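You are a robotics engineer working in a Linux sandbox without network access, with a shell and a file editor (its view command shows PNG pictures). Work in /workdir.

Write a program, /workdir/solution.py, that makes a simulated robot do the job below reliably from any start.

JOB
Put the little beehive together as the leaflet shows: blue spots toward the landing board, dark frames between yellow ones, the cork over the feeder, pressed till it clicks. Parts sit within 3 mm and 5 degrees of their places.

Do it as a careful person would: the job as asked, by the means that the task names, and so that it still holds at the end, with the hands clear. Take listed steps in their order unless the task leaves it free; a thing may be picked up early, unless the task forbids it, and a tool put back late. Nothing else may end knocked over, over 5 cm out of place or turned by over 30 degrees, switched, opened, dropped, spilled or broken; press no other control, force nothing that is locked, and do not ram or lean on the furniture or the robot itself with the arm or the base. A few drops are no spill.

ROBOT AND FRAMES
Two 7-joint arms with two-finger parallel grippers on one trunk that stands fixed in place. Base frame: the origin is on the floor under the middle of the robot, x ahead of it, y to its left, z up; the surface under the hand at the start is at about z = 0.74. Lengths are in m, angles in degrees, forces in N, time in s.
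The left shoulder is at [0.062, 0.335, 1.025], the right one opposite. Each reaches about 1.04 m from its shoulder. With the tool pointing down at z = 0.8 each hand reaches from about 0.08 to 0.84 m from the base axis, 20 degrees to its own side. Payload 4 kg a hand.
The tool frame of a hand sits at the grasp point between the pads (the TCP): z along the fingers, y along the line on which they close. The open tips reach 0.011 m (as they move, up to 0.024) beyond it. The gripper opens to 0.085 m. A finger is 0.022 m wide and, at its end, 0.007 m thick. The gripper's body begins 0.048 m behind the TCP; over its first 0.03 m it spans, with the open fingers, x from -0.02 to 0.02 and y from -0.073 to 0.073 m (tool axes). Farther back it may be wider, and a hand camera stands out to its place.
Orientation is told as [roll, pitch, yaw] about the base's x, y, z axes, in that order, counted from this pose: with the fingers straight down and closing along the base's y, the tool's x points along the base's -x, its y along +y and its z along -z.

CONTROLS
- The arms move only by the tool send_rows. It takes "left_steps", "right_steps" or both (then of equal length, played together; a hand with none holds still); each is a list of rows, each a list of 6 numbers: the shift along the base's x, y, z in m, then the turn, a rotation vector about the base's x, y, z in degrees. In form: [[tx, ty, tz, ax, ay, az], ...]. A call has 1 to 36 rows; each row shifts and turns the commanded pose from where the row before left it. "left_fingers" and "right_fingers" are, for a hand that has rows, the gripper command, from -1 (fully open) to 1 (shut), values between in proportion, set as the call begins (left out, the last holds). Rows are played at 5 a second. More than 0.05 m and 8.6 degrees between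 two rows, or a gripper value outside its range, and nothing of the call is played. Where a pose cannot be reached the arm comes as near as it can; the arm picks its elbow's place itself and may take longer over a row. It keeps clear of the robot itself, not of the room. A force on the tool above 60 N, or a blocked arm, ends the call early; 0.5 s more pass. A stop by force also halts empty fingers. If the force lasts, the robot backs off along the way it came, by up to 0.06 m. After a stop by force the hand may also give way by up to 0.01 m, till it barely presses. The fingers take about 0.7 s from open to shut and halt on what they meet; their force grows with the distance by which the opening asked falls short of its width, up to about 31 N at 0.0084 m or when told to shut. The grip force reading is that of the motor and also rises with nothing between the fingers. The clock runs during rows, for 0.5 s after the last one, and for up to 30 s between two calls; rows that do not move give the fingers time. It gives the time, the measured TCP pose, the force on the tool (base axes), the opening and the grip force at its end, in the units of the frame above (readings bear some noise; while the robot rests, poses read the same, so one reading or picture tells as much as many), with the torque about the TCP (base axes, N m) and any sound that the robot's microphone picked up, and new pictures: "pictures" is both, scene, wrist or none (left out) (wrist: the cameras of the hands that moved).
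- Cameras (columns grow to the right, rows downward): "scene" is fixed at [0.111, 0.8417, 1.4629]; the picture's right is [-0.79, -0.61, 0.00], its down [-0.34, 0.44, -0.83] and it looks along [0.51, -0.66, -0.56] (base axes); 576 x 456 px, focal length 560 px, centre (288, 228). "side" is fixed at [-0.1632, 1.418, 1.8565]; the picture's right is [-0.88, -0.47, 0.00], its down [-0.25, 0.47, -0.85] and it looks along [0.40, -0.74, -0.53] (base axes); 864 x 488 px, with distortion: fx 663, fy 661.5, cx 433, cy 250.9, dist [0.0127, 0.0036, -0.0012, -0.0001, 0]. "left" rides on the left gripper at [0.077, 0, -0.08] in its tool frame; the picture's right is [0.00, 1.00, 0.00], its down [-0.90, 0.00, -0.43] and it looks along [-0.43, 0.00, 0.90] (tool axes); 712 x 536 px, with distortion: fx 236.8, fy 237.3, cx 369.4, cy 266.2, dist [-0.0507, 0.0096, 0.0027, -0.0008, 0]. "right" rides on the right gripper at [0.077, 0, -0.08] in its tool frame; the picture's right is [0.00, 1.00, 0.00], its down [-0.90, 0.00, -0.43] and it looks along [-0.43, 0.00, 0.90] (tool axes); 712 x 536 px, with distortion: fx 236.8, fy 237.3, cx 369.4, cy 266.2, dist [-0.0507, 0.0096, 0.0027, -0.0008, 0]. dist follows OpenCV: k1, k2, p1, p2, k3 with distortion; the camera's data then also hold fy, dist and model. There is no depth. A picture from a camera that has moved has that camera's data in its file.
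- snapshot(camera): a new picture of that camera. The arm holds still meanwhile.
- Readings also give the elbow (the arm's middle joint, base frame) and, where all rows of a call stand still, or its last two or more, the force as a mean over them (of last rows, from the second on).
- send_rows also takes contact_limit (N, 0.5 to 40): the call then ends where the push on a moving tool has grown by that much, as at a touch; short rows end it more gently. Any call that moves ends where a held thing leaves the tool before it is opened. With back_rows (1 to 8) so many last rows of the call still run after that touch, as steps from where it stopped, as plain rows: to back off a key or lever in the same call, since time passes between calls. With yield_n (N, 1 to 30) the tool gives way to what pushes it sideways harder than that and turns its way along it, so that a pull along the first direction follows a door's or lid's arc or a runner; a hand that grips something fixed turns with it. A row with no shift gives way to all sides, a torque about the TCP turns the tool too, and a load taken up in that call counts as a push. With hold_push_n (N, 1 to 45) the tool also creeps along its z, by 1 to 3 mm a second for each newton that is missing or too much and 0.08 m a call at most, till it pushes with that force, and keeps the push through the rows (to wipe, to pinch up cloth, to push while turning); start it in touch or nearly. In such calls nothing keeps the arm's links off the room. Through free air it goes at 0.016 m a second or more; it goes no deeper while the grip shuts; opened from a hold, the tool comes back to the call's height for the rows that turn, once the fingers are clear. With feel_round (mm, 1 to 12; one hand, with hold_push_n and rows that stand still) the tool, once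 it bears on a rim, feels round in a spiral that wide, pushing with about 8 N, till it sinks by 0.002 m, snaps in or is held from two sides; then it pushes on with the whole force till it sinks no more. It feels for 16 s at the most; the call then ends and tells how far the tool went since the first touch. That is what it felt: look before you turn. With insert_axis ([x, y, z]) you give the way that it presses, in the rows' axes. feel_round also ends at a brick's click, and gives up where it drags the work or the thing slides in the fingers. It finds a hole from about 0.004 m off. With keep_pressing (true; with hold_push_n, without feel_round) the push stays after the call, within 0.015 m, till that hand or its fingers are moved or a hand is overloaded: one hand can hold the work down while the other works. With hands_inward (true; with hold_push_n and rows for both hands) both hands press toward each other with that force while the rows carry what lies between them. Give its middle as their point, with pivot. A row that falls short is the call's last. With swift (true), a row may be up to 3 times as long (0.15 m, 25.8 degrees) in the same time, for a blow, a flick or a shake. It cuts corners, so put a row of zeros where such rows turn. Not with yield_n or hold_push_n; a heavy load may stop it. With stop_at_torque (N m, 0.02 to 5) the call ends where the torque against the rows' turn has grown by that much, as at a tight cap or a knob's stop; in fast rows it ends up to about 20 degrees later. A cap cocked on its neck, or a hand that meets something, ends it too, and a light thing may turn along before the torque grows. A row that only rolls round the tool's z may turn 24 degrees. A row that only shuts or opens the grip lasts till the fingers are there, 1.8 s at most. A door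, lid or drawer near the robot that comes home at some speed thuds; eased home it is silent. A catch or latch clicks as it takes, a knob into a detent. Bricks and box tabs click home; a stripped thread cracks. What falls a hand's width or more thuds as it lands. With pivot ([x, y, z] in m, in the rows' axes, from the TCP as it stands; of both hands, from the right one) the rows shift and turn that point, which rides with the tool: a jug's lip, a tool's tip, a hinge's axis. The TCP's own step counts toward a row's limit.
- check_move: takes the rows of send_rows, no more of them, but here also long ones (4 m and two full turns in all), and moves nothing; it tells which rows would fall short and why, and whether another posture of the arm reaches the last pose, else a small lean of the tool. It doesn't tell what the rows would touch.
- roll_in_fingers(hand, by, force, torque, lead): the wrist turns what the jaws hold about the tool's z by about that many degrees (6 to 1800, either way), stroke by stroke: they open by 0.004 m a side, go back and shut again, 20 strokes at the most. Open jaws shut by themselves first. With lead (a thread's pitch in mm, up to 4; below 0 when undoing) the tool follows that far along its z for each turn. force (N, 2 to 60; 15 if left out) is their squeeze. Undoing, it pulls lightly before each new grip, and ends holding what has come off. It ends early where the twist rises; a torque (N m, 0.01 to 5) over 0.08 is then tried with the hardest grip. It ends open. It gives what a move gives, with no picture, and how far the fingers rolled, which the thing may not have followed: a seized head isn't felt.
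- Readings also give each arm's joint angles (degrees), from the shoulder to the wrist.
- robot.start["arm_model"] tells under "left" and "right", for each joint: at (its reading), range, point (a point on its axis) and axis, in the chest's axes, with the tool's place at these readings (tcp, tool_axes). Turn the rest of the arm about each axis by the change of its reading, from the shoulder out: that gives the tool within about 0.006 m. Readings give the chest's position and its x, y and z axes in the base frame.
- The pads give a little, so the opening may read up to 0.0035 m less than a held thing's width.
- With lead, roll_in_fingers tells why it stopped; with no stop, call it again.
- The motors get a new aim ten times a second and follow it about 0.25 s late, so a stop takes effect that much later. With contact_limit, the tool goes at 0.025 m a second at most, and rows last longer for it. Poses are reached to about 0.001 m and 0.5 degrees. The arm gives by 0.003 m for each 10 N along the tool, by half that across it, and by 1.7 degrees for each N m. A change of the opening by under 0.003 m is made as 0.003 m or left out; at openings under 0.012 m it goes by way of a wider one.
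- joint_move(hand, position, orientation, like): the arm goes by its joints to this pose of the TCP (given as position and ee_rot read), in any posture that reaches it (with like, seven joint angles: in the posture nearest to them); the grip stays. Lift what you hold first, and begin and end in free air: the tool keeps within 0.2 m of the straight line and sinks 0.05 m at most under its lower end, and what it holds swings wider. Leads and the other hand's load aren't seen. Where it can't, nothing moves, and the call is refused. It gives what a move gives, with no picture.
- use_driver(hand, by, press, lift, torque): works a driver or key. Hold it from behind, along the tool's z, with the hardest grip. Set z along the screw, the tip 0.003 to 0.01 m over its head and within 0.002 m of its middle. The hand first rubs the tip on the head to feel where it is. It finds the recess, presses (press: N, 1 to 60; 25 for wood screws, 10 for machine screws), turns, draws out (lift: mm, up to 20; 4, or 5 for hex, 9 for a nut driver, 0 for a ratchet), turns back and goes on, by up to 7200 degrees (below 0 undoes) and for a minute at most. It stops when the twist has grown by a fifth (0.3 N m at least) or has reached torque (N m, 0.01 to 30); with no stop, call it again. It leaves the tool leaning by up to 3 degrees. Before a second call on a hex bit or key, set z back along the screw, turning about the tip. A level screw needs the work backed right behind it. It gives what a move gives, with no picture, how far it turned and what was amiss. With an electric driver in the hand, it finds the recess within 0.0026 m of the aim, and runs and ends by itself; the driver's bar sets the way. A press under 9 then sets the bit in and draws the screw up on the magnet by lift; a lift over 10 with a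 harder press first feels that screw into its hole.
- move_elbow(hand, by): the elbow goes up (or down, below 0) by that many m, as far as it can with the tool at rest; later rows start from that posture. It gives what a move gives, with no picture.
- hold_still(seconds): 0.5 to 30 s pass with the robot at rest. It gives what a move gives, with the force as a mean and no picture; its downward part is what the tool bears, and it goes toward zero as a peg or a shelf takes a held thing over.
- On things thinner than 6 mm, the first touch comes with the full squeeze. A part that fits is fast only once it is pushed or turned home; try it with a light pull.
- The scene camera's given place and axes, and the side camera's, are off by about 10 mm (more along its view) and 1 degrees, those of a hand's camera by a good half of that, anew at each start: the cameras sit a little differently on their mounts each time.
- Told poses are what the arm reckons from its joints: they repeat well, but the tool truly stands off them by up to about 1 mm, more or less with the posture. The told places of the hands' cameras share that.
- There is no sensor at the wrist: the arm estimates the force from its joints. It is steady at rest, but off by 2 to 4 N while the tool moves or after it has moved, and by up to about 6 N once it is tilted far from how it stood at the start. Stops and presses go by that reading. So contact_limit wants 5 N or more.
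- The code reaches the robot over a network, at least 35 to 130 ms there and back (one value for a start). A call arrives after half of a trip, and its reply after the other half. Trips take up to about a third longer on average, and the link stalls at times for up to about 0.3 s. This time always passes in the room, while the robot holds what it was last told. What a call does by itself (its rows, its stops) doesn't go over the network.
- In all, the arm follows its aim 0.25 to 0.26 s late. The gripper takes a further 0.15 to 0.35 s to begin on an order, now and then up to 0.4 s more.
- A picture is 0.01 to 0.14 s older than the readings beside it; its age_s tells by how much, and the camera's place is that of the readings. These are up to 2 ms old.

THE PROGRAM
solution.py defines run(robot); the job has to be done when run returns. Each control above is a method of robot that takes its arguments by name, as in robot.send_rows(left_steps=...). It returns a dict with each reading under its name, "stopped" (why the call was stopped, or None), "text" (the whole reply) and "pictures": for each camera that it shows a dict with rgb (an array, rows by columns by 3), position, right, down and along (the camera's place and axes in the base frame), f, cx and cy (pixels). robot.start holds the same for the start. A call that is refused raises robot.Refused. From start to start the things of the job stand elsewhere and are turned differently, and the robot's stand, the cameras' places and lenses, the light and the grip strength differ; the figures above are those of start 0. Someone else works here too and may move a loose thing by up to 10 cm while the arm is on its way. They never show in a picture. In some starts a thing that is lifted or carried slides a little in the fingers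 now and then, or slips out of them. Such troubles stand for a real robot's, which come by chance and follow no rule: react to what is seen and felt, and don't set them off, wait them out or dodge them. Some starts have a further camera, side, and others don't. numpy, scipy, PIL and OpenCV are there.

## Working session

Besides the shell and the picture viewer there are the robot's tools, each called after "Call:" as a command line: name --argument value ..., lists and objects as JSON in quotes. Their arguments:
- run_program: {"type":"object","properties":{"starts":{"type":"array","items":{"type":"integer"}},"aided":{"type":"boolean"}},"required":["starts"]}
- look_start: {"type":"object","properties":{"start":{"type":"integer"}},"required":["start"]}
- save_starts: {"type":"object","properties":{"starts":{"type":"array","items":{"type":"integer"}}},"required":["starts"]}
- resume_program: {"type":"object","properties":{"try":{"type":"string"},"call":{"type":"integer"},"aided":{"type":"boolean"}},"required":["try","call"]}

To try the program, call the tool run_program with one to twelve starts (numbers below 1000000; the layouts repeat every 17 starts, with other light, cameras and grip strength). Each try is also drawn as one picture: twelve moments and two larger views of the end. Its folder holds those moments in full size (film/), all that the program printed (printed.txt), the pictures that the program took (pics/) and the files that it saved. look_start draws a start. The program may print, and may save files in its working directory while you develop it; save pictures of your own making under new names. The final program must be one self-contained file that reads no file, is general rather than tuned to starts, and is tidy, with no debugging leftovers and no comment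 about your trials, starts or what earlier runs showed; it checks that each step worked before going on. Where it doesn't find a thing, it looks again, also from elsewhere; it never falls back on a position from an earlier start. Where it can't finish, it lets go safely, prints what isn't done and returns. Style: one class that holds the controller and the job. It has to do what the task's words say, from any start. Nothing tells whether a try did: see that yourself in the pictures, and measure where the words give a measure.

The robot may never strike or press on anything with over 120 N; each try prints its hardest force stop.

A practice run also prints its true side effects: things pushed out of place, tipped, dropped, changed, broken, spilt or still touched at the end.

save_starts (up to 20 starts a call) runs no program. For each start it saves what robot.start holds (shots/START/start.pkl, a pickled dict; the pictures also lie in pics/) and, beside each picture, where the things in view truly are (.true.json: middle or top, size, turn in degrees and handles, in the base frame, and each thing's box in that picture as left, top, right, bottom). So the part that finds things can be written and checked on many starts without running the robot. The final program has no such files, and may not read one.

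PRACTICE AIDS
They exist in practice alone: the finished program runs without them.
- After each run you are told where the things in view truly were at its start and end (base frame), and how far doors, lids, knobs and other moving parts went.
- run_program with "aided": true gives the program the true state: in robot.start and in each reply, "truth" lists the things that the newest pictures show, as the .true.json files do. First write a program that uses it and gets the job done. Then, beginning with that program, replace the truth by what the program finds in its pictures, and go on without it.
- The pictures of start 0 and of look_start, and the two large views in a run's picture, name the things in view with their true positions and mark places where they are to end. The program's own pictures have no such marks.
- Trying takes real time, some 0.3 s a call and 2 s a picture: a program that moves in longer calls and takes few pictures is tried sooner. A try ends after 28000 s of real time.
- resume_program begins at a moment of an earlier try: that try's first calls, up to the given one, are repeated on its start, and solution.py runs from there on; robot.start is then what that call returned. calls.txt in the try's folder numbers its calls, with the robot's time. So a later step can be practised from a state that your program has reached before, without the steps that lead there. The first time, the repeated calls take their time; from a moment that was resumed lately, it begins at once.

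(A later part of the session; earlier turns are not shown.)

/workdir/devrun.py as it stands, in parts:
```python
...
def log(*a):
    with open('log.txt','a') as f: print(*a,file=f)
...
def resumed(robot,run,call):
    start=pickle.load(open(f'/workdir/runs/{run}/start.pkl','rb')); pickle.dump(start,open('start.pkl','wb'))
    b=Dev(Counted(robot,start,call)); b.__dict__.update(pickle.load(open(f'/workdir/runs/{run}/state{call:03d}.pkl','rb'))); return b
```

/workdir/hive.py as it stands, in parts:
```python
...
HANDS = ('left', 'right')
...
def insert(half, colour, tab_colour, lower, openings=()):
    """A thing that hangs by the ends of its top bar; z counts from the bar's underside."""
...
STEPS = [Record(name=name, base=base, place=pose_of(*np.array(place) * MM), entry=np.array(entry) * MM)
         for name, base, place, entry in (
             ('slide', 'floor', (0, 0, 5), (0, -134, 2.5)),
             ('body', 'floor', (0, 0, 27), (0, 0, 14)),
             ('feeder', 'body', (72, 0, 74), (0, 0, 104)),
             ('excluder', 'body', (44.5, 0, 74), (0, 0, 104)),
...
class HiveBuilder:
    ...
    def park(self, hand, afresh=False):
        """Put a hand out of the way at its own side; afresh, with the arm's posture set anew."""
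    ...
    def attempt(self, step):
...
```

```bash
cd /workdir && cat src/c_move.py src/d_look.py
```

```text
    # Moving

    def hand_pose(self, hand):
        return pose_of(*self.reading[hand + '_position'], *self.reading[hand + '_ee_rot'])

    def gap(self, hand):
        return self.reading[hand + '_finger_gap']

    def send(self, hand, rows, gap=None, aim=None, **options):
        """Play rows that lead to an aim, if it is known. Returns why they were stopped, if they were."""
        if gap is not None:
            options[hand + '_fingers'] = float(np.clip(1 - 2 * gap / FULL_OPENING, -1, 1))
        for first in range(0, len(rows), 36):
            self.reading = self.robot.send_rows(**{hand + '_steps': rows[first:first + 36]}, **options)
            if self.reading['stopped']:
                break
        # The arm scatters about its aim, so the aim is drawn only part of the way to where the hand is.
        at = self.hand_pose(hand)
        exact = aim is not None and not self.reading['stopped'] and apart(aim, at)[0] < 4 * MM
        self.aims[hand] = aim @ nudge(0.2 * step_of(inverse(aim) @ at)) if exact else at
        if self.load and self.load.hand == hand:
            self.poses[self.load.name] = at @ self.load.grip
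            if self.gap(hand) < self.load.width - 4 * MM or 'held thing left' in (self.reading['stopped'] or ''):
                name, self.load = self.load.name, None
                raise Dropped(f'the {name} left the fingers')
        return self.reading['stopped']

    def fingers(self, hand, gap):
        self.send(hand, [STILL] * 3, gap, self.aims[hand])

    def follow(self, hand, poses, gap=None, **options):
        poses = [self.aims[hand], *poses]
        rows = [[*map(float, after[:3, 3] - before[:3, 3]),
                 *map(float, Rotation.from_matrix(after[:3, :3] @ before[:3, :3].T).as_rotvec(degrees=True))]
                for before, after in zip(poses, poses[1:])]
        return self.send(hand, rows + [STILL], gap, poses[-1], **options)

    def line_to(self, hand, goal, stride):
        start, end = numbers_of(self.hand_pose(hand)), numbers_of(goal)
        end[5] = start[5] + wrapped(end[5] - start[5])
        return between(start, end, stride)

    def move(self, hand, goal, stride=0.025):
        """A straight move through free air."""
        stopped = self.follow(hand, self.line_to(hand, goal, stride))
        if stopped:
            raise RuntimeError(stopped)

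    def feel(self, hand, goal, force=8):
        """A slow, straight move that ends at a touch. Returns whether there was one."""
        for _ in range(3):
            before = self.hand_pose(hand)
            way = goal[:3, 3] - before[:3, 3]
            length = np.linalg.norm(way)
            left = np.r_[np.arange(length - 5 * MM, 12 * MM, -5 * MM), np.arange(min(length, 12 * MM), 0, -2 * MM), 0]
            poses = [shifted(goal, -way * rest / length) for rest in left]
            if not self.follow(hand, poses, contact_limit=force):
                return False
            if apart(before, self.hand_pose(hand))[0] < 1.5 * MM or apart(goal, self.hand_pose(hand))[0] < 4.5 * MM:
                break
        return True

    def part_heights(self, names, margin=0.0):
        """A map of how high these parts stand above the table, each grown sideways by a margin."""
        heights = np.zeros(MAP_SIZE, np.float32)
        growth = np.outer([1, 1, 0], [-margin, margin])
        corners = [carry(self.poses[name], grid(*box + growth)) for name in names for box in shape_of(name).boxes]
        for box in sorted(corners, key=lambda box: box[:, 2].max()):
            cv2.fillConvexPoly(heights, cv2.convexHull(np.int32(cells(box)[::-1]).T.copy()), box[:, 2].max() - self.table)
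        return heights

    def ground(self, without=(), margin=0.0):
        """A map of the height of all obstacles. Beyond what was seen as table, a steep bank is assumed."""
        bank = cv2.distanceTransform((~self.bare_table).astype(np.uint8), cv2.DIST_L2, 3) * MAP_CELL
        bank[:cells(np.array([0.55, 0]))[0]] = 0
        heights = self.part_heights([name for name in self.poses if name not in without], margin)
        return self.table + np.maximum(heights, np.minimum(1.8 * bank, 0.28))

    @staticmethod
    def clear(poses, points, ground):
        for pose in poses:
            placed = carry(pose, points)
            if (placed[:, 2] < ground[cells(placed)]).any():
                return False
        return True

    def bulk(self, hand, gap):
        """Points all over a hand and what it holds, in the hand's frame."""
        points = shell(hand_boxes(gap), 12 * MM)
        if self.load and self.load.hand == hand:
            points = np.r_[points, carry(self.load.grip, shape_of(self.load.name).shell)]
        return points

    def route(self, hand, goal, gap):
        """Waypoints to a pose: up, across and down, if need be by way of a place where the wrist turns with ease."""
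        start, end = numbers_of(self.hand_pose(hand)), numbers_of(goal)
        ground = self.ground([self.load.name] if self.load else [], BERTH) + BERTH
        points = self.bulk(hand, max(gap, self.gap(hand)))
        outward = (start[:2] + end[:2]) / 2 - SHOULDERS[hand][:2]
        middle = SHOULDERS[hand][:2] + 0.47 * outward / np.linalg.norm(outward)

        def above(numbers, height):
            while height > numbers[2] and not np.isfinite(strain(hand, pose_of(*numbers[:2], height, *numbers[3:]))[0]):
                height -= 0.01
            return np.r_[numbers[:2], max(height, numbers[2]), numbers[3:]]

        ways = []
        for turn in (end[5] - start[5] + extra for extra in (-360, 0, 360)):
            if abs(turn) < 330:
                last = np.r_[end[:5], start[5] + turn]
                ways.append((abs(turn) / 1000, [start, start, last, last]))
                for height in np.arange(min(start[2], end[2]) + 0.02, 1.14, 0.02):
                    up, down = above(start, height), above(last, height)
                    cost = abs(turn) / 1000 + max(height - start[2], 0) + max(height - end[2], 0) + 0.01
                    ways.append((cost, [start, up, down, last]))
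                    ways.append((cost + 0.3, [start, up, np.r_[middle, height, start[3:]],
                                              np.r_[middle, height, last[3:]], down, last]))
        for _, way in sorted(ways, key=lambda entry: entry[0]):
            across = [pose for one, other in zip(way[1:-2], way[2:-1]) for pose in between(one, other, 0.02)]
            strains = strain(hand, across)
            out_of_reach = np.isinf(strains) & np.logical_or.accumulate(np.isfinite(strains))
            if np.isfinite(strains[-1]) and not out_of_reach.any() and self.clear(across, points, ground):
                return way
        return None

    def travel(self, hand, goal, gap=None):
        """Bring a hand, with what it holds, to a pose over the obstacles."""
        way = self.route(hand, goal, gap or 0)
        if way is None:
            raise RuntimeError(f'no way for the {hand} hand')
        stride = 0.025 if self.load else 0.042
        poses = [pose for one, other in zip(way, way[1:]) if (one != other).any() for pose in between(one, other, stride)]
        stopped = self.follow(hand, poses, gap)
        if stopped:
            raise RuntimeError(stopped)

    def go(self, hand, goal, gap=None):
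        """Travel, after the other hand has made way."""
        self.park(HANDS[hand == 'left'])
        self.travel(hand, goal, gap)

    def park(self, hand, afresh=False):
        """Put a hand out of the way at its own side; afresh, with the arm's posture set anew."""
        side = 1 if hand == 'left' else -1
        home = pose_of(0.36, side * 0.56, 1.1, yaw=180 + side * 37)
        if afresh:
            numbers = numbers_of(home).tolist()
            self.reading = self.robot.joint_move(hand=hand, position=numbers[:3], orientation=numbers[3:],
                                                 like=posture(hand, home)[0].tolist())
            self.aims[hand] = self.hand_pose(hand)
        elif apart(self.hand_pose(hand), home)[0] > 0.02:
            self.travel(hand, home)

    # Keeping track

    def relocate(self, name, pose):
        """Note a part's new pose. The parts of the hive move as one."""
        change = pose @ inverse(self.poses[name])
        for other in self.hive if name in self.hive else [name]:
            self.poses[other] = change @ self.poses[other]

    def sight(self, picture, name):
        """A resting part's measurement: where it was, or else where it may have been pushed to."""
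        pose = self.poses[name]
        fit = self.measure(picture, name, pose, RESTING)
        if fit.grade < 0.7 and fit.seen > 0.3:
            for other in self.search(picture, name, pose[:3, 3], (0.12, 0.12), SOUGHT)[:1]:
                if other.grade > max(0.72, fit.grade + 0.2):
                    fit = other
        fit.pose = nearest_turn(name, level(fit.pose, pose[2, 3]), pose)
        return fit

    def look(self, hand, name):
        """Take a picture; measure the held thing and the named part in it, and note what else has moved."""
        picture = self.photograph(hand)
        if self.load:
            fit = self.measure(picture, self.load.name, self.poses[self.load.name], GRIPPED, picture.at)
            self.load.measured = fit.grade > 0.55
            if self.load.measured:
                self.poses[self.load.name], self.load.grip = fit.pose, inverse(picture.at) @ fit.pose
        for other in LOOSE_PARTS:
            if other != name and other not in self.hive and not (self.load and self.load.name == other):
                fit = self.sight(picture, other)
                if fit.grade > 0.8 and fit.seen > 0.5 and apart(fit.pose, self.poses[other])[0] > 8 * MM:
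                    self.relocate(other, fit.pose)
        fit = self.sight(picture, name)
        fit.good = fit.grade > 0.65 and fit.seen > 0.35
        if fit.good:
            self.relocate(name, fit.pose)
        return fit

    def vantages(self, hand, name, near, gap):
        """Poses of a hand, turned like the given one, from which a part is seen well: the best, then others."""
        model = shape_of(name)
        points, lengthwise = carry(self.poses[name], model.edges), abs(model.tangents[:, 0]) > 0.7
        held = [self.load.name] if self.load else []
        ground, bulk = self.ground(held, BERTH) + BERTH, self.bulk(hand, gap)
        poses = [shifted(near, offset) for offset in grid(*[np.linspace(-0.18, 0.18, 9)] * 2, (0, 0.04, 0.08, 0.13))]
        rated = []
        for at, effort in zip(poses, strain(hand, poses)):
            if np.isfinite(effort) and self.clear([at], bulk, ground):
                view = Record(at=at, eye=at @ self.mounts[hand], gap=gap, lens=self.robot.start['pictures'][hand])
                seen = self.in_view(view, points, {**self.poses, **{other: at @ self.load.grip for other in held}})
                share = seen.mean() + min(seen[lengthwise].mean(), seen[~lengthwise].mean())
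                distance = np.linalg.norm(points - view.eye[:3, 3], axis=1).mean()
                rated.append((distance / 0.12 + apart(at, near)[0] / 0.15 + 0.2 * effort - 2.5 * share, at))
        chosen = []
        for _, at in sorted(rated, key=lambda entry: entry[0]):
            if all(apart(at, other)[0] > 0.07 for other in chosen):
                chosen.append(at)
        return chosen[:3]

    def observe(self, hand, name, near, gap=None):
        """Measure a part from near a pose of the hand, from several places if need be."""
        for at in self.vantages(hand, name, near, gap or self.gap(hand)):
            self.go(hand, at, gap)
            if self.look(hand, name).good:
                return
        raise RuntimeError(f'the {name} is not where it was')
```

```bash
cd /workdir && cat src/e_handle.py src/g_job.py src/z_tail.py; cat devrun.py sol_full.py solution.py build.sh lg.sh
```

```text
    # Choosing how to handle a part

    def passage(self, name, pose, entry=(0, 0, 0)):
        """A part's poses from a place out into the free air."""
        entry = shifted(pose, pose[:3, :3] @ entry)
        points = carry(entry, shape_of(name).shell)
        rise = (self.ground([name], BERTH)[cells(points)] - points[:, 2]).max() + BERTH
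        return np.array([pose, entry, raised(entry, max(rise, 0) + 2 * MM)])

    def strains(self, name, passages):
        """For each passage, hand and grip: the worst strain on the arm."""
        poses = passages[:, :, None] @ np.array([grip.at for grip in grips_of(name)])
        return np.stack([strain(hand, poses).reshape(poses.shape[:3]).max(1) for hand in HANDS], 1)

    def costs(self, name, passage, taking):
        """For each hand and grip: the cost of taking or leaving a part by a passage; infinite if it can't be done."""
        tight, roomy = self.ground([name], -1.5 * MM), self.ground([name], 5 * MM)
        room = []
        for grip in grips_of(name):
            bulk = grip.wide if taking else grip.narrow
            room.append(0 if self.clear(passage, bulk, roomy) else 2 if self.clear(passage, bulk, tight) else np.inf)
        return self.strains(name, passage[None])[0] + room

    def plan(self, name, start, end):
        """The cheapest hand and grip for taking a part from one passage to another."""
        turns = np.array([pose_of(yaw=turn) for turn in shape_of(name).turns])
        costs = np.array([self.costs(name, end @ turn, False) for turn in turns])
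        costs = costs + self.costs(name, start, True) + [grip.cost for grip in grips_of(name)]
        for turn, turn_costs in zip(turns, costs):
            turn_costs += apart(start[0], end[0] @ turn)[1] / 200
        _, hand, grip = np.unravel_index(costs.argmin(), costs.shape)
        return Record(cost=costs.min(), hand=HANDS[hand], grip=grips_of(name)[grip])

    def free_places(self, name, reserved):
        """Poses at which a part can be put down for a while."""
        others = [other for other in self.poses if other != name]
        if name in INSERTS:
            taken = [self.poses[other] for other in others if other in INSERTS]
            return [place for place in self.rack_places if all(apart(place, pose)[0] > 0.035 for pose in taken)]
        free = self.bare_table & (self.part_heights(others) == 0) & ~reserved
        room = cv2.distanceTransform(free.astype(np.uint8), cv2.DIST_L2, 3) * MAP_CELL
        places = []
        for yaw in range(0, 360 // len(shape_of(name).turns), 15):
            footprint = carry(pose_of(yaw=yaw), self.footprint(name))[:, :2]
            middles = grid(np.arange(0.3, 0.8, 0.02), np.arange(-0.6, 0.75, 0.02))
            margins = room[cells(middles[:, None] + footprint)].min(1)
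            places += [pose_of(x, y, self.table, yaw=yaw) for x, y in middles[margins > (0.04 if name == 'cork' else 0.012)]]
        return places

    @staticmethod
    def footprint(name):
        flat = shape_of(name).boxes * [[1], [1], [0]]
        return np.concatenate([grid(*(np.linspace(low, high, int((high - low) / 0.02) + 2) for low, high in box[:2]), [0])
                               for box in flat])

    def stopover(self, name, end, reserved):
        """The best free place for a part on its way to a passage, with the cost of both moves."""
        start = self.passage(name, self.poses[name])
        places = self.free_places(name, reserved)
        if not places:
            return Record(cost=np.inf)
        grips = [grip.cost for grip in grips_of(name)]
        there = self.strains(name, np.array([[place, raised(place, 0.08)] for place in places])) + grips
        ends = np.min([self.strains(name, (end @ pose_of(yaw=turn))[None]) for turn in shape_of(name).turns], axis=0)
        ways = np.array([apart(place, start[0])[0] / 0.2 for place in places])
        rough = (there + self.strains(name, start[None])).min((1, 2)) + (there + ends).min((1, 2)) + ways
        options = []
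        for k in np.argsort(rough)[:6]:
            passage = self.passage(name, places[k])
            cost = self.plan(name, start, passage).cost + self.plan(name, passage, end).cost + ways[k]
            options.append(Record(cost=cost, place=places[k]))
        return min(options, key=lambda option: option.cost)

    # Taking and leaving

    def take(self, name, end):
        """Pick a part up with a grip that also serves at the end of its way."""
        for _ in range(3):
            expected = self.poses[name]
            plan = self.plan(name, self.passage(name, expected), end)
            if np.isinf(plan.cost):
                raise RuntimeError(f'no grip for the {name}')
            hand, grip = plan.hand, plan.grip
            self.observe(hand, name, raised(expected @ grip.at, HOVER), grip.opening)
            hover = raised(self.poses[name] @ grip.at, HOVER)
            if apart(expected, self.poses[name])[0] < 0.012 and apart(self.hand_pose(hand), hover)[0] > 0.012:
                self.go(hand, hover)
                self.look(hand, name)
            if apart(expected, self.poses[name])[0] < 0.012:
                break
        else:
            raise RuntimeError(f'the {name} does not stay put')
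        goal = self.poses[name] @ grip.at
        self.move(hand, raised(goal, HOVER - 0.01), 0.012)
        self.feel(hand, goal)
        if apart(self.hand_pose(hand), goal)[0] > 3 * MM:
            self.move(hand, raised(goal, HOVER))
            raise RuntimeError(f'the fingers met something at the {name}')
        self.fingers(hand, 0)
        if abs(self.gap(hand) - grip.width) > 3.5 * MM:
            self.fingers(hand, grip.opening)
            self.move(hand, raised(goal, HOVER))
            raise RuntimeError(f'the fingers missed the {name}')
        if name in self.hive:
            self.hive.remove(name)
        self.load = Record(name=name, hand=hand, grip=inverse(grip.at), width=self.gap(hand), measured=False)
        self.move(hand, self.passage(name, self.poses[name])[2] @ grip.at, 0.012)

    def holding_at(self, pose):
        """The hand's pose that puts the held part at a pose."""
        return pose @ inverse(self.load.grip)

    def easiest(self, passage):
        """Of the turns that leave the held part looking the same, the best for a passage."""
        bulk, ground = shell(hand_boxes(self.load.width + PLAY), 9 * MM), self.ground([self.load.name], -1.5 * MM)

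        def cost(turn):
            poses = self.holding_at(passage @ turn)
            if not self.clear(poses, bulk, ground):
                return np.inf
            return strain(self.load.hand, poses).max() + apart(self.hand_pose(self.load.hand), poses[0])[1] / 200

        return min((pose_of(yaw=turn) for turn in shape_of(self.load.name).turns), key=cost)

    def lower(self, place):
        """Lower the held part until it rests. Returns how far above a place that is."""
        self.feel(self.load.hand, self.holding_at(raised(place, -3 * MM)))
        return self.poses[self.load.name][2, 3] - place[2, 3]

    def release(self):
        load, self.load = self.load, None
        self.fingers(load.hand, load.width + PLAY)
        self.move(load.hand, raised(self.hand_pose(load.hand), HOVER), 0.012)

    def put_down(self, place):
        """Leave the held part at a free place."""
        name, hand = self.load.name, self.load.hand
        place = place @ self.easiest(self.passage(name, place))
        self.go(hand, self.holding_at(self.passage(name, place)[2]))
        self.look(hand, 'rack')
        above = self.holding_at(self.passage(name, place)[2])
        self.move(hand, above, 0.012)
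        if self.lower(place) > 4 * MM:
            self.move(hand, above, 0.012)
            raise RuntimeError(f'the place for the {name} is not free')
        self.release()
        self.poses[name] = place

    def set_aside(self, name, place):
        if not self.load:
            self.take(name, self.passage(name, place))
        self.put_down(place)

    # The job

    def way_in(self, step):
        return self.passage(step.name, self.poses[step.base] @ step.place, step.entry)

    def fetch(self, step):
        """Take a step's part, by way of a stopover where no one grip does for the whole way."""
        name, end = step.name, self.way_in(step)
        direct = self.plan(name, self.passage(name, self.poses[name]), end).cost
        if direct > 7:
            stopover = self.stopover(name, end, np.zeros(MAP_SIZE, bool))
            if stopover.cost + 4 < direct:
                self.set_aside(name, stopover.place)
        self.take(name, end)

    def line_up(self, step):
        """Bring the held part to where it goes in. Returns its place."""
        hand, turn = self.load.hand, self.easiest(self.way_in(step))
        self.observe(hand, step.base, self.holding_at(self.way_in(step)[2] @ turn))
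        self.go(hand, self.holding_at(self.way_in(step)[2] @ turn))
        self.look(hand, step.base)
        if not self.load.measured:
            raise RuntimeError(f'the {step.name} is not seen in the fingers')
        place, entry, _ = self.way_in(step) @ turn
        self.move(hand, self.holding_at(entry), 0.012)
        return place

    def push_in(self, step, place):
        """Push the held slide into its slot."""
        hand, entry = self.load.hand, self.hand_pose(self.load.hand)
        self.feel(hand, self.holding_at(place @ pose_of(0, 2 * MM, 1.5 * MM)), 12)
        if apart(self.poses[step.name], place)[0] > 6 * MM:
            self.move(hand, entry, 0.008)
            raise RuntimeError(f'the {step.name} does not go in')

    def seat(self, step, place):
        """Lower the held part onto its place."""
        hand, entry = self.load.hand, self.hand_pose(self.load.hand)
        high = self.lower(place)
        if high > 2.5 * MM and step.name not in ('cork', 'roof'):
            self.move(hand, entry, 0.008)
            raise RuntimeError(f'the {step.name} does not sink home')

    def check(self, hand, step, place):
        """Measure a part that was just left, against what it was put on."""
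        name = step.name
        self.poses[name] = place
        for at in self.vantages(hand, name, self.hand_pose(hand), self.gap(hand)):
            self.go(hand, at)
            picture = self.photograph(hand)
            base = self.measure(picture, step.base, self.poses[step.base], RESTING)
            fit = self.measure(picture, name, place, SEATED)
            if fit.grade > 0.6:
                self.poses[name] = level(fit.pose, place[2, 3])
                if base.grade > 0.7 and base.seen > 0.35:
                    self.relocate(step.base, level(base.pose, self.poses[step.base][2, 3]))
                goal = nearest_turn(name, self.poses[step.base] @ step.place, fit.pose)
                self.note(name, fit, goal, base)
                self.hive.append(name)
                return
        raise RuntimeError(f'the {name} is not in its place')

    def note(self, *a):
        pass

    def install(self, step):
        if not self.load:
            self.fetch(step)
        hand, place = self.load.hand, self.line_up(step)
        if step.name == 'slide':
            self.push_in(step, place)
        else:
            self.seat(step, place)
        self.release()
        self.check(hand, step, place)

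    def attempt(self, step):
        for _ in range(3):
            try:
                return self.install(step)
            except Dropped as trouble:
                print(trouble)
                self.poses[step.name] = level(self.poses[step.name], self.table + RAIL_HEIGHT * (step.name in INSERTS))
        raise RuntimeError('too many tries')

    def assemble(self):
        self.survey()
        for step in STEPS:
            self.attempt(step)
        for hand in HANDS:
            self.park(hand)


def run(robot):
    HiveBuilder(robot).assemble()
import pickle,time,traceback
from hive import *
import hive
from dev import tposes
np.set_printoptions(precision=4,suppress=True,linewidth=220)
def nums(p): n=numbers_of(p); return '[%.1f %.1f %.1f | %.1f %.1f %.1f]'%(*(n[:3]*1e3),*n[3:])
def log(*a):
    with open('log.txt','a') as f: print(*a,file=f)
class Dev(HiveBuilder):
    npic=0; truth=None
    def photograph(s,hand):
        r=s.robot.snapshot(camera=hand); p=s.picture_from(hand,r['pictures'][hand])
        s.npic+=1
        if r.get('truth'): s.truth=tposes(r['truth']); s.raw=r['truth']
        pickle.dump(dict(hand=hand,lens=p.lens,reading={k:v for k,v in s.reading.items() if k not in('pictures','truth','arm_model')},truth=r.get('truth'),
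             state={k:getattr(s,k) for k in('poses','mounts','table','table_tints','hive','load')}),open('p%03d.pkl'%s.npic,'wb'))
        log('PIC',s.npic,hand,nums(p.at),'t',s.reading['t'])
        return p
    def send(s,hand,rows,gap=None,aim=None,**o):
        try: return super().send(hand,rows,gap,aim,**o)
        finally:
            r=s.reading; snd=[l for l in r['text'].split('\n') if 'sound' in l.lower() or 'click' in l.lower()]
            log('  send',hand[0],len(rows),gap,o or '',nums(s.hand_pose(hand)),'F',r[hand+'_force'],'g',r[hand+'_finger_gap'],'J',np.round(r[hand+'_joint angles']).astype(int).tolist(),(r['stopped'] or '')[:90],snd or '')
    def terr(s,name,pose):
        if not s.truth: return ''
        c=[t for k,t in s.truth.items() if k.rstrip(' 12')==name.rstrip(' 12')]
        if not c: return ''
        t=nearest_turn(name,min(c,key=lambda t:apart(t,pose)[0]),pose)
        return 'err '+nums(inverse(t)@pose)
    def look(s,hand,name):
        old=dict(s.poses); f=super().look(hand,name)
        log('  look',name,'g %.2f s %.2f'%(f.grade,f.seen),'chg',nums(inverse(old[name])@f.pose),s.terr(name,f.pose))
        if s.load: n=s.load.name; log('  held',n,s.load.measured,'chg',nums(inverse(old[n])@s.poses[n]),s.terr(n,s.poses[n]))
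        for k in old:
            if k!=name and apart(old[k],s.poses[k])[0]>.006: log('  MOVED',k,nums(old[k]),nums(s.poses[k]),s.terr(k,s.poses[k]))
        return f
    def note(s,name,fit,goal,base): log('  CHECK',name,'g %.2f s %.2f'%(fit.grade,fit.seen),nums(inverse(goal)@fit.pose),'base g %.2f s %.2f'%(base.grade,base.seen),s.terr(name,fit.pose))
    def mark(s,tag):
        log('=== %s  (call %d)'%(tag,s.robot.n))
        pickle.dump({k:v for k,v in s.__dict__.items() if k!='robot'},open('state%03d.pkl'%s.robot.n,'wb'))
    def install(s,step):
        s.mark('INSTALL '+step.name)
        try: super().install(step)
        except RuntimeError as e: log('!!! TROUBLE',e); s.mark('after trouble'); raise
    def take(s,name,end):
        p=s.plan(name,s.passage(name,s.poses[name]),end); log('== take',name,p.hand,'cost %.1f'%p.cost,nums(p.grip.at)); super().take(name,end)
    def lower(s,place): h=super().lower(place); log('  LOWER high %.1f'%(h*1e3)); return h
    def study(s,pics):
        m=super().study(pics); log('missing',m,'table',s.table)
        pickle.dump({k:getattr(s,k) for k in('poses','mounts','table','bare_table','rack_places')},open('world.pkl','wb')); return m

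class Counted:
    def __init__(s,robot,start=None,n=0): s.r=robot; s.n=n; s.start=start or robot.start; s.Refused=robot.Refused
    def __getattr__(s,k):
        f=getattr(s.r,k)
        def call(**a): s.n+=1; return f(**a)
        return call
def fresh(robot):
    pickle.dump(robot.start,open('start.pkl','wb')); return Dev(Counted(robot))
def resumed(robot,run,call):
    start=pickle.load(open(f'/workdir/runs/{run}/start.pkl','rb')); pickle.dump(start,open('start.pkl','wb'))
    b=Dev(Counted(robot,start,call)); b.__dict__.update(pickle.load(open(f'/workdir/runs/{run}/state{call:03d}.pkl','rb'))); return b
import sys; sys.path.insert(0,'/workdir')
from devrun import *
def run(robot):
    try: fresh(robot).assemble()
    except Exception: log(traceback.format_exc())
import sys; sys.path.insert(0,'/workdir')
from devrun import *
def run(robot):
    b=resumed(robot,'015_start22',97); b.poses['feeder'][2,3]-=.002; b.poses['excluder'][2,3]-=.002
    old=b.measure
    def measure(picture,name,guess,doubt,pivot=None):
        f=old(picture,name,guess,doubt,pivot)
        if doubt is GRIPPED and name in INSERTS: f.pose=guess; f.grade=1
        return f
    Dev.measure=lambda s,*a: measure(*a)
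    try:
        for st in STEPS[4:]: b.attempt(st)
    except Exception: log(traceback.format_exc())
#!/bin/sh
cd /workdir; cat src/[a-z]_*.py > hive.py
#!/bin/sh
grep -v "  send\|^PIC" /workdir/runs/$1/log.txt | grep -v "^  File\|^    " | cut -c1-${2:-150}
```

```bash
cd /workdir && cat dev.py t_v.py t_study.py t7.py t_plan.py; cat layouts.txt | head -60; ls runs
```

```text
from hive import *
import hive,pickle,glob,os
from lib0 import load,truth
np.set_printoptions(precision=3,suppress=True,linewidth=200)
NM={'hive floor':'floor','floor slide':'slide','hive body':'body','hive feeder':'feeder','queen excluder':'excluder','honey frame':'honey frame','brood frame':'brood frame','inner cover':'cover','feed cork':'cork','hive roof':'roof'}
INS=('feeder','excluder','honey frame','brood frame')
def tposes(T):
    out={}
    for t in sorted(T,key=lambda t:-t['centre'][1]):
        if t['name'] not in NM: continue
        k=NM[t['name']]; P=pose_of(*t['centre'][:2],t['foot_top_z'][0],yaw=t['yaw'])
        if k=='floor': P=P@pose_of(.0185)
        if k=='slide': P=P@pose_of(0,.0236)
        if k in INS: P=raised(P,.068 if 'frame' in k else .066)
        if 'frame' in k: k+=' 2' if k+' 1' in out else ' 1'
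        out[k]=P
    return out
def start_truth(n):
    P=tposes(truth(n)); f=P['feeder']; P['rack']=pose_of(f[0,3],f[1,3]-.063,.74,yaw=-90); return P
def overlay(b,pic,poses,scale=2):
    im=cv2.resize((255*(pic.lens['rgb'][...,::-1]/255.)**.8).astype(np.uint8),None,fx=scale,fy=scale,interpolation=cv2.INTER_CUBIC)
    old=b.poses; b.poses=dict(poses)
    for n,p in poses.items():
        e=b.edge_matches(pic,n,p,p,2)
        if e is None: continue
        for u,f,er in zip(e.pixels,e.found,e.errors):
            col=(0,0,255) if not f else (0,255,0) if abs(er)<.8 else (255,0,255)
            cv2.circle(im,tuple(np.round(((u+.5)*scale-.5)*16).astype(int)),14,col,-1,cv2.LINE_AA,4)
    b.poses=old
    return np.ascontiguousarray(im[::-1,::-1])
def montage(ims,cols,name):
    h,w=ims[0].shape[:2]; ims=[cv2.resize(i,(w,h)) for i in ims]
    while len(ims)%cols: ims.append(np.zeros_like(ims[0]))
    cv2.imwrite(name,np.vstack([np.hstack(ims[i:i+cols]) for i in range(0,len(ims),cols)]))
def reload_pic(run,i):
    b=HiveBuilder(Record(start=pickle.load(open(f'runs/{run}/start.pkl','rb'))))
    d=pickle.load(open(f'runs/{run}/p{i:03d}.pkl','rb')); b.reading=d['reading']; b.__dict__.update(d['state'])
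    return b,b.picture_from(d['hand'],d['lens']),(tposes(d['truth']) if d['truth'] else None)
def ortho(p,pose,us,vs,fn,gamma=.6):
    U,V=np.meshgrid(us,vs); pts=carry(pose,np.stack([np.broadcast_to(c,U.shape).ravel() for c in fn(U,V)],1)*MM)
    px=project(p,pts)[0].reshape(*U.shape,2).astype(np.float32)
    im=cv2.remap(p.lens['rgb'],px[...,0],px[...,1],cv2.INTER_CUBIC)
    return np.ascontiguousarray((255*(im[...,::-1]/255.)**gamma).astype(np.uint8))
def reload_state(run,call):
    b=HiveBuilder(Record(start=pickle.load(open(f'runs/{run}/start.pkl','rb'))))
    b.__dict__.update(pickle.load(open(f'runs/{run}/state{call:03d}.pkl','rb'))); return b
from t_study import *
def world(run,n):
    b,pics=loadrun(run,n); b.__dict__.update(pickle.load(open(f'pics/world{n}.pkl','rb')))
    for p in pics: p.eye=p.at@b.mounts[p.hand]
    return b,pics
def crop(b,p,name,pose,poses,half=60,scale=4):
    im=overlay(b,p,poses,scale)[::-1,::-1]; u,v=(project(p,pose[None,:3,3])[0][0]*scale).astype(int); h=half*scale
    im=cv2.copyMakeBorder(np.ascontiguousarray(im),h,h,h,h,0); u=np.clip(u,0,712*scale); v=np.clip(v,0,536*scale)
    return np.ascontiguousarray(im[v:v+2*h,u:u+2*h][::-1,::-1])
if __name__=='__main__':
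  n=int(sys.argv[2]); b,pics=world(sys.argv[1],n); T=start_truth(n%17); name=sys.argv[3]; ims=[]
  b.poses=T
  for i,p in enumerate(pics):
    m=b.measure(p,name,T[name],RESTING)
    fits=b.search(p,name,T[name][:3,3],(.2,.2),RESTING)
    print(i,'true: %.2f %.2f'%(m.grade,m.seen),nums(inverse(T[name])@m.pose),'|',' ; '.join('%.2f %.2f d%.0f a%.0f'%(f.grade,f.seen,apart(f.pose,T[name])[0]*1e3,apart(f.pose,T[name])[1]) for f in fits))
    if m.seen>.4: ims.append(crop(b,p,name,T[name],T))
  montage(ims[:6],3,'pics/v.png')
import sys,time
from dev import *
from devrun import nums
def loadrun(run,n,idx=range(1,11)):
    b=HiveBuilder(Record(start=pickle.load(open(f'runs/{run}_start{n}/start.pkl','rb')) if n>16 else load(n))); pics=[]
    for i in idx:
        d=pickle.load(open(f'runs/{run}_start{n}/p{i:03d}.pkl','rb')); b.reading=d['reading']; pics.append(b.picture_from(d['hand'],d['lens']))
    return b,pics
def report(b,T):
    out=[]
    for k,p in b.poses.items():
        cands=[t for kk,t in T.items() if kk.rstrip(' 12')==k.rstrip(' 12')]
        t=min(cands,key=lambda t:apart(t,p)[0]); e=numbers_of(inverse(t)@p); tn=len(shape_of(k).turns)
        out.append('%s %.1f %.1f %.1f'%(k[:4],*((p-t)[:2,3]*1e3),wrapped(e[5]*tn)/tn))
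    print('  ',' | '.join(out))
if __name__=='__main__':
  for n in map(int,sys.argv[2:]):
    b,pics=loadrun(sys.argv[1],n); m0=dict(b.mounts); t=time.time()
    print(n,'missing',b.study(pics),'time %.1f'%(time.time()-t),'table',b.table)
    pickle.dump({k:getattr(b,k) for k in('poses','mounts','table','bare_table')},open(f'pics/world{n}.pkl','wb'))
    report(b,start_truth(n%17))
    im=np.dstack([b.bare_table*120]*3).astype(np.uint8); im[...,1]=np.maximum(im[...,1],(b.part_heights(b.poses)>0)*255)
    cv2.imwrite(f'pics/map{n}.png',im[::-1,::-1])
from dev import *
from devrun import nums
rng=np.random.default_rng(0)
import sys
cases=[(a.split(':')[0],int(a.split(':')[1])) for a in sys.argv[1:]]
for run,i in cases:
    b,p,T=reload_pic(run,i); n=b.load.name; P=b.poses[n]
    t=nearest_turn(n,min([t for k,t in T.items() if k.rstrip(' 12')==n.rstrip(' 12')],key=lambda t:apart(t,P)[0]),P)
    f=b.measure(p,n,t,GRIPPED,p.at); es=[]
    for k in range(12):
        g=nudged(t,p.at,rng.uniform(-1,1,6)*spread(4,0,4,0,3,0))
        h=b.measure(p,n,g,GRIPPED,p.at); es.append(numbers_of(inverse(p.at)@h.pose@inverse(t)@p.at)*[1e3,1e3,1e3,1,1,1])
    es=np.array(es)[:,[0,2,4]]
    print(i,n,'g %.2f s %.2f'%(f.grade,f.seen),nums(inverse(t)@f.pose),'perturbed x,z,pitch mean',es.mean(0).round(1),'max',abs(es).max(0).round(1))
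from t_v import *
b,pics=world('011',22); b.rack_places=[b.poses[k] for k in INSERTS]
for st in STEPS:
    t=time.time(); e=b.way_in(st); p=b.plan(st.name,b.passage(st.name,b.poses[st.name]),e)
    print(st.name,len(grips_of(st.name)),p.hand,'%.1f'%p.cost,nums(p.grip.at),'%.2fs'%(time.time()-t),end=' ')
    t=time.time(); v=b.vantages(p.hand,st.name,raised(b.poses[st.name]@p.grip.at,HOVER),p.grip.opening); print([np.round((x-raised(b.poses[st.name]@p.grip.at,HOVER))[:3,3]*1e3) for x in v],'%.2fs'%(time.time()-t),end=' ')
    t=time.time(); so=b.stopover(st.name,e,np.zeros(MAP_SIZE,bool)); print('%.1f %.2fs'%(so.cost,time.time()-t))
    b.poses[st.name]=e[0]; b.hive.append(st.name)
0 ['scene', 'right', 'left', 'side'] [0.457, 0.0507, 0.9909] [0.4511, -0.3789, 1.0719] [0.0, -0.1, 0.0] [0.2, -0.1, 0.1] [0.0002, -0.0001, 1.0247] [1.0, -0.0004, 0.0]
    brood frame [0.42, -0.202, 0.793] [0.02, 0.114, 0.09] -90.0 0 [0.748, 0.838]
    brood frame [0.42, -0.327, 0.793] [0.02, 0.114, 0.09] -90.0 0 [0.748, 0.838]
    feed cork [0.564, -0.398, 0.752] [0.03, 0.03, 0.024] -110.0 0 [0.74, 0.763]
    floor slide [0.435, 0.046, 0.752] [0.164, 0.16, 0.024] -95.0 0 [0.74, 0.764]
    hive body [0.409, 0.292, 0.791] [0.21, 0.128, 0.103] -95.0 0 [0.74, 0.843]
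    hive feeder [0.42, -0.159, 0.794] [0.032, 0.114, 0.088] -90.0 0 [0.75, 0.838]
    hive floor [0.611, 0.016, 0.756] [0.259, 0.14, 0.032] -91.0 0 [0.74, 0.772]
    hive roof [0.613, 0.35, 0.778] [0.236, 0.156, 0.076] 102.0 0 [0.74, 0.816]
    honey frame [0.42, -0.117, 0.793] [0.02, 0.114, 0.09] -90.0 0 [0.748, 0.838]
    honey frame [0.42, -0.285, 0.793] [0.02, 0.114, 0.09] -90.0 0 [0.748, 0.838]
    inner cover [0.676, -0.206, 0.755] [0.21, 0.128, 0.03] 7.0 0 [0.74, 0.77]
    queen excluder [0.42, -0.243, 0.794] [0.01, 0.114, 0.088] -90.0 0 [0.75, 0.838]
1 ['scene', 'right', 'left', 'side'] [0.4552, 0.2972, 1.0613] [0.5349, -0.0949, 1.0165] [0.0, -0.1, 0.1] [0.0, -0.1, 0.0] [-0.0001, 0.0001, 1.0248] [1.0, 0.0, 0.0]
    brood frame [0.37, -0.052, 0.793] [0.02, 0.114, 0.09] -90.0 0 [0.748, 0.838]
    brood frame [0.37, -0.177, 0.793] [0.02, 0.114, 0.09] -90.0 0 [0.748, 0.838]
    feed cork [0.546, -0.199, 0.752] [0.03, 0.03, 0.024] -64.0 0 [0.74, 0.763]
    floor slide [0.376, 0.237, 0.752] [0.164, 0.16, 0.024] -83.0 0 [0.74, 0.764]
    hive body [0.387, 0.495, 0.791] [0.21, 0.128, 0.103] 123.0 0 [0.74, 0.843]
    hive feeder [0.37, -0.009, 0.794] [0.032, 0.114, 0.088] -90.0 0 [0.75, 0.838]
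    hive floor [0.597, 0.245, 0.756] [0.259, 0.14, 0.032] -88.0 0 [0.74, 0.772]
    hive roof [0.618, 0.546, 0.778] [0.236, 0.156, 0.076] 102.0 0 [0.74, 0.816]
    honey frame [0.37, 0.033, 0.793] [0.02, 0.114, 0.09] -90.0 0 [0.748, 0.838]
    honey frame [0.37, -0.135, 0.793] [0.02, 0.114, 0.09] -90.0 0 [0.748, 0.838]
    inner cover [0.597, -0.026, 0.755] [0.21, 0.128, 0.03] -66.0 0 [0.74, 0.77]
    queen excluder [0.37, -0.093, 0.794] [0.01, 0.114, 0.088] -90.0 0 [0.75, 0.838]
2 ['scene', 'right', 'left', 'side'] [0.3764, 0.0096, 1.0572] [0.432, -0.3302, 1.0581] [0.0, -0.1, 0.0] [0.0, -0.1, -0.1] [0.0, 0.0, 1.0248] [1.0, -0.0004, 0.0]
    brood frame [0.37, -0.252, 0.793] [0.02, 0.114, 0.09] -90.0 0 [0.748, 0.838]
    brood frame [0.37, -0.377, 0.793] [0.02, 0.114, 0.09] -90.0 0 [0.748, 0.838]
    feed cork [0.533, -0.471, 0.752] [0.03, 0.03, 0.024] 98.0 0 [0.74, 0.763]
    floor slide [0.34, -0.01, 0.752] [0.164, 0.16, 0.024] -154.0 0 [0.74, 0.764]
    hive body [0.375, 0.274, 0.791] [0.21, 0.128, 0.103] -73.0 0 [0.74, 0.843]
    hive feeder [0.37, -0.209, 0.794] [0.032, 0.114, 0.088] -90.0 0 [0.75, 0.838]
    hive floor [0.592, 0.008, 0.756] [0.259, 0.14, 0.032] -80.0 0 [0.74, 0.772]
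    hive roof [0.603, 0.32, 0.778] [0.236, 0.156, 0.076] 112.0 0 [0.74, 0.816]
    honey frame [0.37, -0.167, 0.793] [0.02, 0.114, 0.09] -90.0 0 [0.748, 0.838]
    honey frame [0.37, -0.335, 0.793] [0.02, 0.114, 0.09] -90.0 0 [0.748, 0.838]
    inner cover [0.528, -0.266, 0.755] [0.21, 0.128, 0.03] -89.0 0 [0.74, 0.77]
    queen excluder [0.37, -0.293, 0.794] [0.01, 0.114, 0.088] -90.0 0 [0.75, 0.838]
3 ['scene', 'right', 'left', 'side'] [0.5114, 0.1857, 1.0485] [0.4774, -0.2602, 0.9969] [0.0, -0.1, 0.0] [0.0, -0.1, -0.1] [0.0001, -0.0002, 1.0247] [1.0, -0.0004, 0.0]
    brood frame [0.42, -0.152, 0.793] [0.02, 0.114, 0.09] -90.0 0 [0.748, 0.838]
    brood frame [0.42, -0.277, 0.793] [0.02, 0.114, 0.09] -90.0 0 [0.748, 0.838]
    feed cork [0.534, -0.295, 0.752] [0.03, 0.03, 0.024] -50.0 0 [0.74, 0.763]
    floor slide [0.422, 0.097, 0.752] [0.164, 0.16, 0.024] -85.0 0 [0.74, 0.764]
    hive body [0.422, 0.408, 0.791] [0.21, 0.128, 0.103] -94.0 0 [0.74, 0.843]
    hive feeder [0.42, -0.109, 0.794] [0.032, 0.114, 0.088] -90.0 0 [0.75, 0.838]
    hive floor [0.677, 0.083, 0.756] [0.259, 0.14, 0.032] 4.0 0 [0.74, 0.772]
    hive roof [0.648, 0.32, 0.778] [0.236, 0.156, 0.076] -86.0 0 [0.74, 0.816]
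    honey frame [0.42, -0.067, 0.793] [0.02, 0.114, 0.09] -90.0 0 [0.748, 0.838]
    honey frame [0.42, -0.235, 0.793] [0.02, 0.114, 0.09] -90.0 0 [0.748, 0.838]
    inner cover [0.696, -0.123, 0.755] [0.21, 0.128, 0.03] 29.0 0 [0.74, 0.77]
    queen excluder [0.42, -0.193, 0.794] [0.01, 0.114, 0.088] -90.0 0 [0.75, 0.838]
4 ['scene', 'right', 'left', 'side'] [0.4975, 0.2183, 1.0261] [0.5051, -0.2008, 1.0324] [0.0, 0.0, 0.0] [0.0, -0.1, -0.1] [0.0, -0.0, 1.0247] [1.0, -0.0004, 0.0]
    brood frame [0.37, -0.052, 0.793] [0.02, 0.114, 0.09] -90.0 0 [0.748, 0.838]
    brood frame [0.37, -0.177, 0.793] [0.02, 0.114, 0.09] -90.0 0 [0.748, 0.838]
    feed cork [0.465, -0.221, 0.752] [0.03, 0.03, 0.024] -97.0 0 [0.74, 0.763]
    floor slide [0.34, 0.211, 0.752] [0.164, 0.16, 0.024] 118.0 0 [0.74, 0.764]
    hive body [0.381, 0.459, 0.791] [0.21, 0.128, 0.103] -95.0 0 [0.74, 0.843]
    hive feeder [0.37, -0.009, 0.794] [0.032, 0.114, 0.088] -90.0 0 [0.75, 0.838]
    hive floor [0.587, 0.219, 0.756] [0.259, 0.14, 0.032] -89.0 0 [0.74, 0.772]
002_start3
003_start7
004_start7
005_start7
006_start2
007_start2
008_start7
009_start1
010_start15
010_start16
010_start7
010_start8
011_start17
011_start18
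011_start19
011_start20
011_start21
011_start22
012_start22
013_start22
014_start22
015_start22
016_start22
```

View /workdir/start0/pics/000_scene.png

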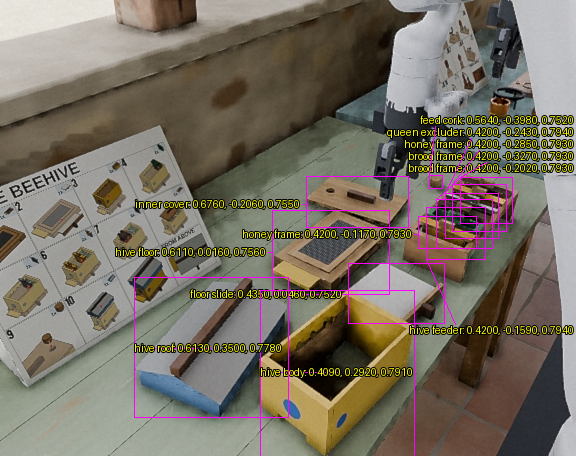

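```bash
cd /workdir && ./build.sh && ./lg.sh 016_start22 | tail -30; ls runs/016_start22 | head -50; (time python t_study.py 011 18 22) 2>&1 | tail
```

```text
=== INSTALL honey frame 1  (call 97)
== take honey frame 1 left cost 2.0 [0.0 0.0 33.9 | 0.0 0.0 90.0]
  look honey frame 1 g 0.84 s 1.00 chg [0.4 -0.3 0.0 | 0.0 0.0 -0.0] err [-0.3 0.1 -0.1 | 0.0 0.0 -0.2]
  look body g 0.99 s 0.94 chg [-0.2 -0.1 0.0 | 0.0 0.0 -0.0] err [0.7 0.0 -0.1 | 0.0 0.0 0.0]
  held honey frame 1 True chg [0.0 -0.0 0.0 | 0.0 0.0 0.0] err [-0.4 -0.8 -0.2 | 0.2 0.0 0.1]
  look body g 0.92 s 0.89 chg [-0.3 0.0 0.0 | 0.0 0.0 0.1] err [0.4 0.0 -0.1 | 0.0 0.0 0.2]
  held honey frame 1 True chg [0.0 0.0 0.0 | -0.0 0.0 0.0] err [-0.0 -0.9 -0.7 | -0.0 -0.2 0.2]
  LOWER high -0.3
!!! TROUBLE the honey frame 1 is not in its place
=== after trouble  (call 117)
Traceback (most recent call last):
RuntimeError: the honey frame 1 is not in its place

calls.txt
film
film.png
log.txt
p031.pkl
p032.pkl
p033.pkl
p034.pkl
p035.pkl
p036.pkl
pics
printed.txt
solution.py
start.pkl
state097.pkl
state117.pkl
18 missing ['rack', 'brood frame 2'] time 40.4 table 0.7388783655035398
   floo -1.4 0.5 -0.3 | roof -1.2 -0.5 -0.5 | slid -1.2 -0.3 0.1 | body -0.9 -0.2 0.1 | cove -0.8 0.5 -0.3 | feed -1.1 0.4 0.2 | excl 0.2 -0.5 0.3 | hone -0.4 -0.9 0.3 | hone -1.0 0.5 -0.1 | broo -0.0 -1.2 0.3 | cork 1.1 -0.4 -6.0
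22 missing [] time 40.4 table 0.7397126328779615
   floo -0.3 0.4 -0.4 | roof -0.3 0.1 0.4 | slid 0.5 0.2 0.3 | body -0.0 0.6 0.3 | cove -0.6 -0.5 0.1 | feed -0.2 -0.4 -0.1 | excl 0.5 0.9 -0.2 | hone -0.3 -0.6 -0.1 | hone -0.0 -0.3 0.0 | broo -0.4 -0.3 0.1 | broo -0.4 -0.1 0.3 | rack -0.8 1.8 -0.0 | cork -1.7 0.3 -9.0

real	1m22.010s
user	2m7.737s
sys	0m1.634s
```

```bash
cd /workdir && cat > solution.py <<'EOF'
import sys; sys.path.insert(0,'/workdir')
from devrun import *
def run(robot):
    b=resumed(robot,'016_start22',117); b.hive.append('honey frame 1')
    try:
        for st in STEPS[5:]: b.attempt(st)
        for h in HANDS: b.park(h)
    except Exception: log(traceback.format_exc())
EOF
cat runs/016_start22/calls.txt | tail -5
```

```text
113 254.1 s snapshot
114 255.9 s send_rows
115 255.9 s snapshot
116 257.5 s send_rows
117 257.5 s snapshot
```

Call:
resume_program --try "runs/016_start22" --call 117 --aided true

```text
start 22: the program ran to its end; ended at 288 s after 15 calls; force stops 0; side effects: none; picture: runs/017_start22/film.png
truly, at the start (base frame, m): hive floor middle [0.578, 0.083, 0.756], turned -94.0 degrees; floor slide middle [0.383, 0.06, 0.752], turned -85.0 degrees; hive body middle [0.384, 0.36, 0.791], turned -116.0 degrees; honey frame middle [0.37, -0.117, 0.793], turned -90.0 degrees; brood frame middle [0.37, -0.202, 0.793], turned -90.0 degrees; brood frame middle [0.37, -0.327, 0.793], turned -90.0 degrees; honey frame middle [0.37, -0.285, 0.793], turned -90.0 degrees; queen excluder middle [0.37, -0.243, 0.794], turned -90.0 degrees; hive feeder middle [0.37, -0.159, 0.794], turned -90.0 degrees; inner cover middle [0.622, -0.181, 0.755], turned -94.0 degrees; hive roof middle [0.608, 0.384, 0.778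], turned 80.0 degrees; feed cork middle [0.626, -0.39, 0.752], turned -121.0 degrees; leaflet middle [0.837, 0.4, 0.873], turned -84.0 degrees
truly, at the end (base frame, m): hive floor middle [0.581, 0.085, 0.756], turned -95.0 degrees; floor slide middle [0.555, 0.069, 0.757], turned -95.0 degrees; hive body middle [0.579, 0.067, 0.818], turned -95.0 degrees; honey frame middle [0.586, 0.141, 0.818], turned -95.0 degrees; brood frame middle [0.37, -0.202, 0.793], turned -89.0 degrees; brood frame middle [0.37, -0.327, 0.793], turned -90.0 degrees; honey frame middle [0.371, -0.227, 0.793], turned -87.0 degrees; queen excluder middle [0.576, 0.022, 0.819], turned -95.0 degrees; hive feeder middle [0.573, -0.005, 0.819], turned -95.0 degrees; inner cover middle [0.622, -0.181, 0.755], turned -94.0 degrees; hive roof middle [0.608, 0.384, 0.778], turned 80.0 degrees; feed cork middle [0.626, -0.39, 0.752], turned -121.0 degrees
the honey frame 2 left the fingers
```

```bash
cd /workdir && cut -c1-260 runs/017_start22/log.txt | grep -v "^  File\|^    "; cat runs/017_start22/printed.txt | head -20
```

```text
=== INSTALL honey frame 2  (call 117)
== take honey frame 2 right cost 2.3 [0.0 0.0 33.9 | 0.0 0.0 90.0]
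  send l 14 None  [360.5 560.2 1099.8 | 0.2 0.0 -143.0] F [0.0, -0.9, 0.4] g 0.0151 J [-64, 11, -32, 86, 6, 85, -6]  
  send r 11 0.026000000000000002  [369.7 -285.0 885.1 | 0.1 -0.2 180.0] F [-0.1, 0.4, -0.5] g 0.026 J [-21, 19, -36, 123, 16, 43, -26]  
PIC 37 right [369.7 -285.0 885.1 | 0.1 -0.2 180.0] t 265.3
  look honey frame 2 g 0.98 s 0.87 chg [0.2 0.3 0.0 | 0.0 0.0 -0.2] err [-0.3 0.7 -0.1 | 0.0 0.0 -0.3]
  send r 2 None  [369.9 -285.2 875.0 | 0.0 -0.2 -180.0] F [0.3, -0.1, 0.4] g 0.026 J [-20, 20, -35, 124, 18, 41, -27]  
  send r 10 None {'contact_limit': 8} [370.2 -285.5 849.9 | 0.1 -0.2 180.0] F [0.3, 0.1, 0.8] g 0.026 J [-17, 23, -32, 126, 21, 36, -30]  
  send r 3 0  [370.2 -285.4 849.8 | 0.1 -0.1 179.5] F [0.6, 1.3, 1.5] g 0.0081 J [-17, 23, -32, 126, 21, 36, -30]  
  send r 9 None  [369.5 -285.3 932.0 | 0.1 -0.0 179.5] F [0.0, 1.6, -0.9] g 0.0081 J [-24, 13, -38, 119, 10, 52, -20]  
  send r 22 None  [415.8 -190.9 991.6 | 0.3 -0.2 178.3] F [-1.0, 0.9, 0.0] g 0.0 J [-10, 18, -42, 100, 13, 67, -37] stopped in row 9 (right hand): the held thing left the tool; the commanded pose is now the 
!!! TROUBLE the honey frame 2 left the fingers
=== after trouble  (call 125)
=== INSTALL honey frame 2  (call 125)
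== take honey frame 2 left cost 2.0 [0.0 0.0 33.9 | 0.0 0.0 90.0]
  send r 12 None  [359.2 -560.8 1099.6 | -0.1 -0.1 143.3] F [0.0, 0.0, 1.4] g 0.0 J [-53, 10, -18, 86, 3, 84, -2]  
  send l 21 0.026000000000000002  [415.5 -190.3 885.4 | 0.1 0.4 178.2] F [-0.4, 1.9, -0.6] g 0.0263 J [40, 57, -42, 55, 35, 78, -72]  
PIC 38 left [415.5 -190.3 885.4 | 0.1 0.4 178.2] t 284.6
  look honey frame 2 g 0.29 s 0.78 chg [-4.3 -1.2 0.0 | 0.0 0.0 3.4] err [29.2 -47.3 18.9 | 0.0 0.0 -1.3]
  send l 4 0.026000000000000002  [370.7 -145.2 925.6 | 0.3 0.1 178.2] F [0.3, -0.3, -0.4] g 0.0263 J [36, 48, -45, 69, 33, 75, -77]  
PIC 39 left [370.7 -145.2 925.6 | 0.3 0.1 178.2] t 286.4
  look honey frame 2 g 0.41 s 0.82 chg [0.8 3.1 0.0 | 0.0 0.0 2.5] err [34.6 -43.5 18.9 | 0.0 0.0 -2.2]
  send l 5 0.026000000000000002  [370.7 -235.5 924.9 | 0.0 -0.1 178.2] F [-0.1, 1.8, -0.3] g 0.0263 J [48, 58, -41, 45, 34, 86, -74]  
PIC 40 left [370.7 -235.5 924.9 | 0.0 -0.1 178.2] t 288.3
  look honey frame 2 g 0.18 s 0.83 chg [-0.2 0.1 0.0 | 0.0 0.0 -0.9] err [33.4 -46.4 18.9 | 0.0 0.0 -5.6]
!!! TROUBLE the honey frame 2 is not where it was
=== after trouble  (call 132)
Traceback (most recent call last):
RuntimeError: the honey frame 2 is not where it was

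the honey frame 2 left the fingers
```

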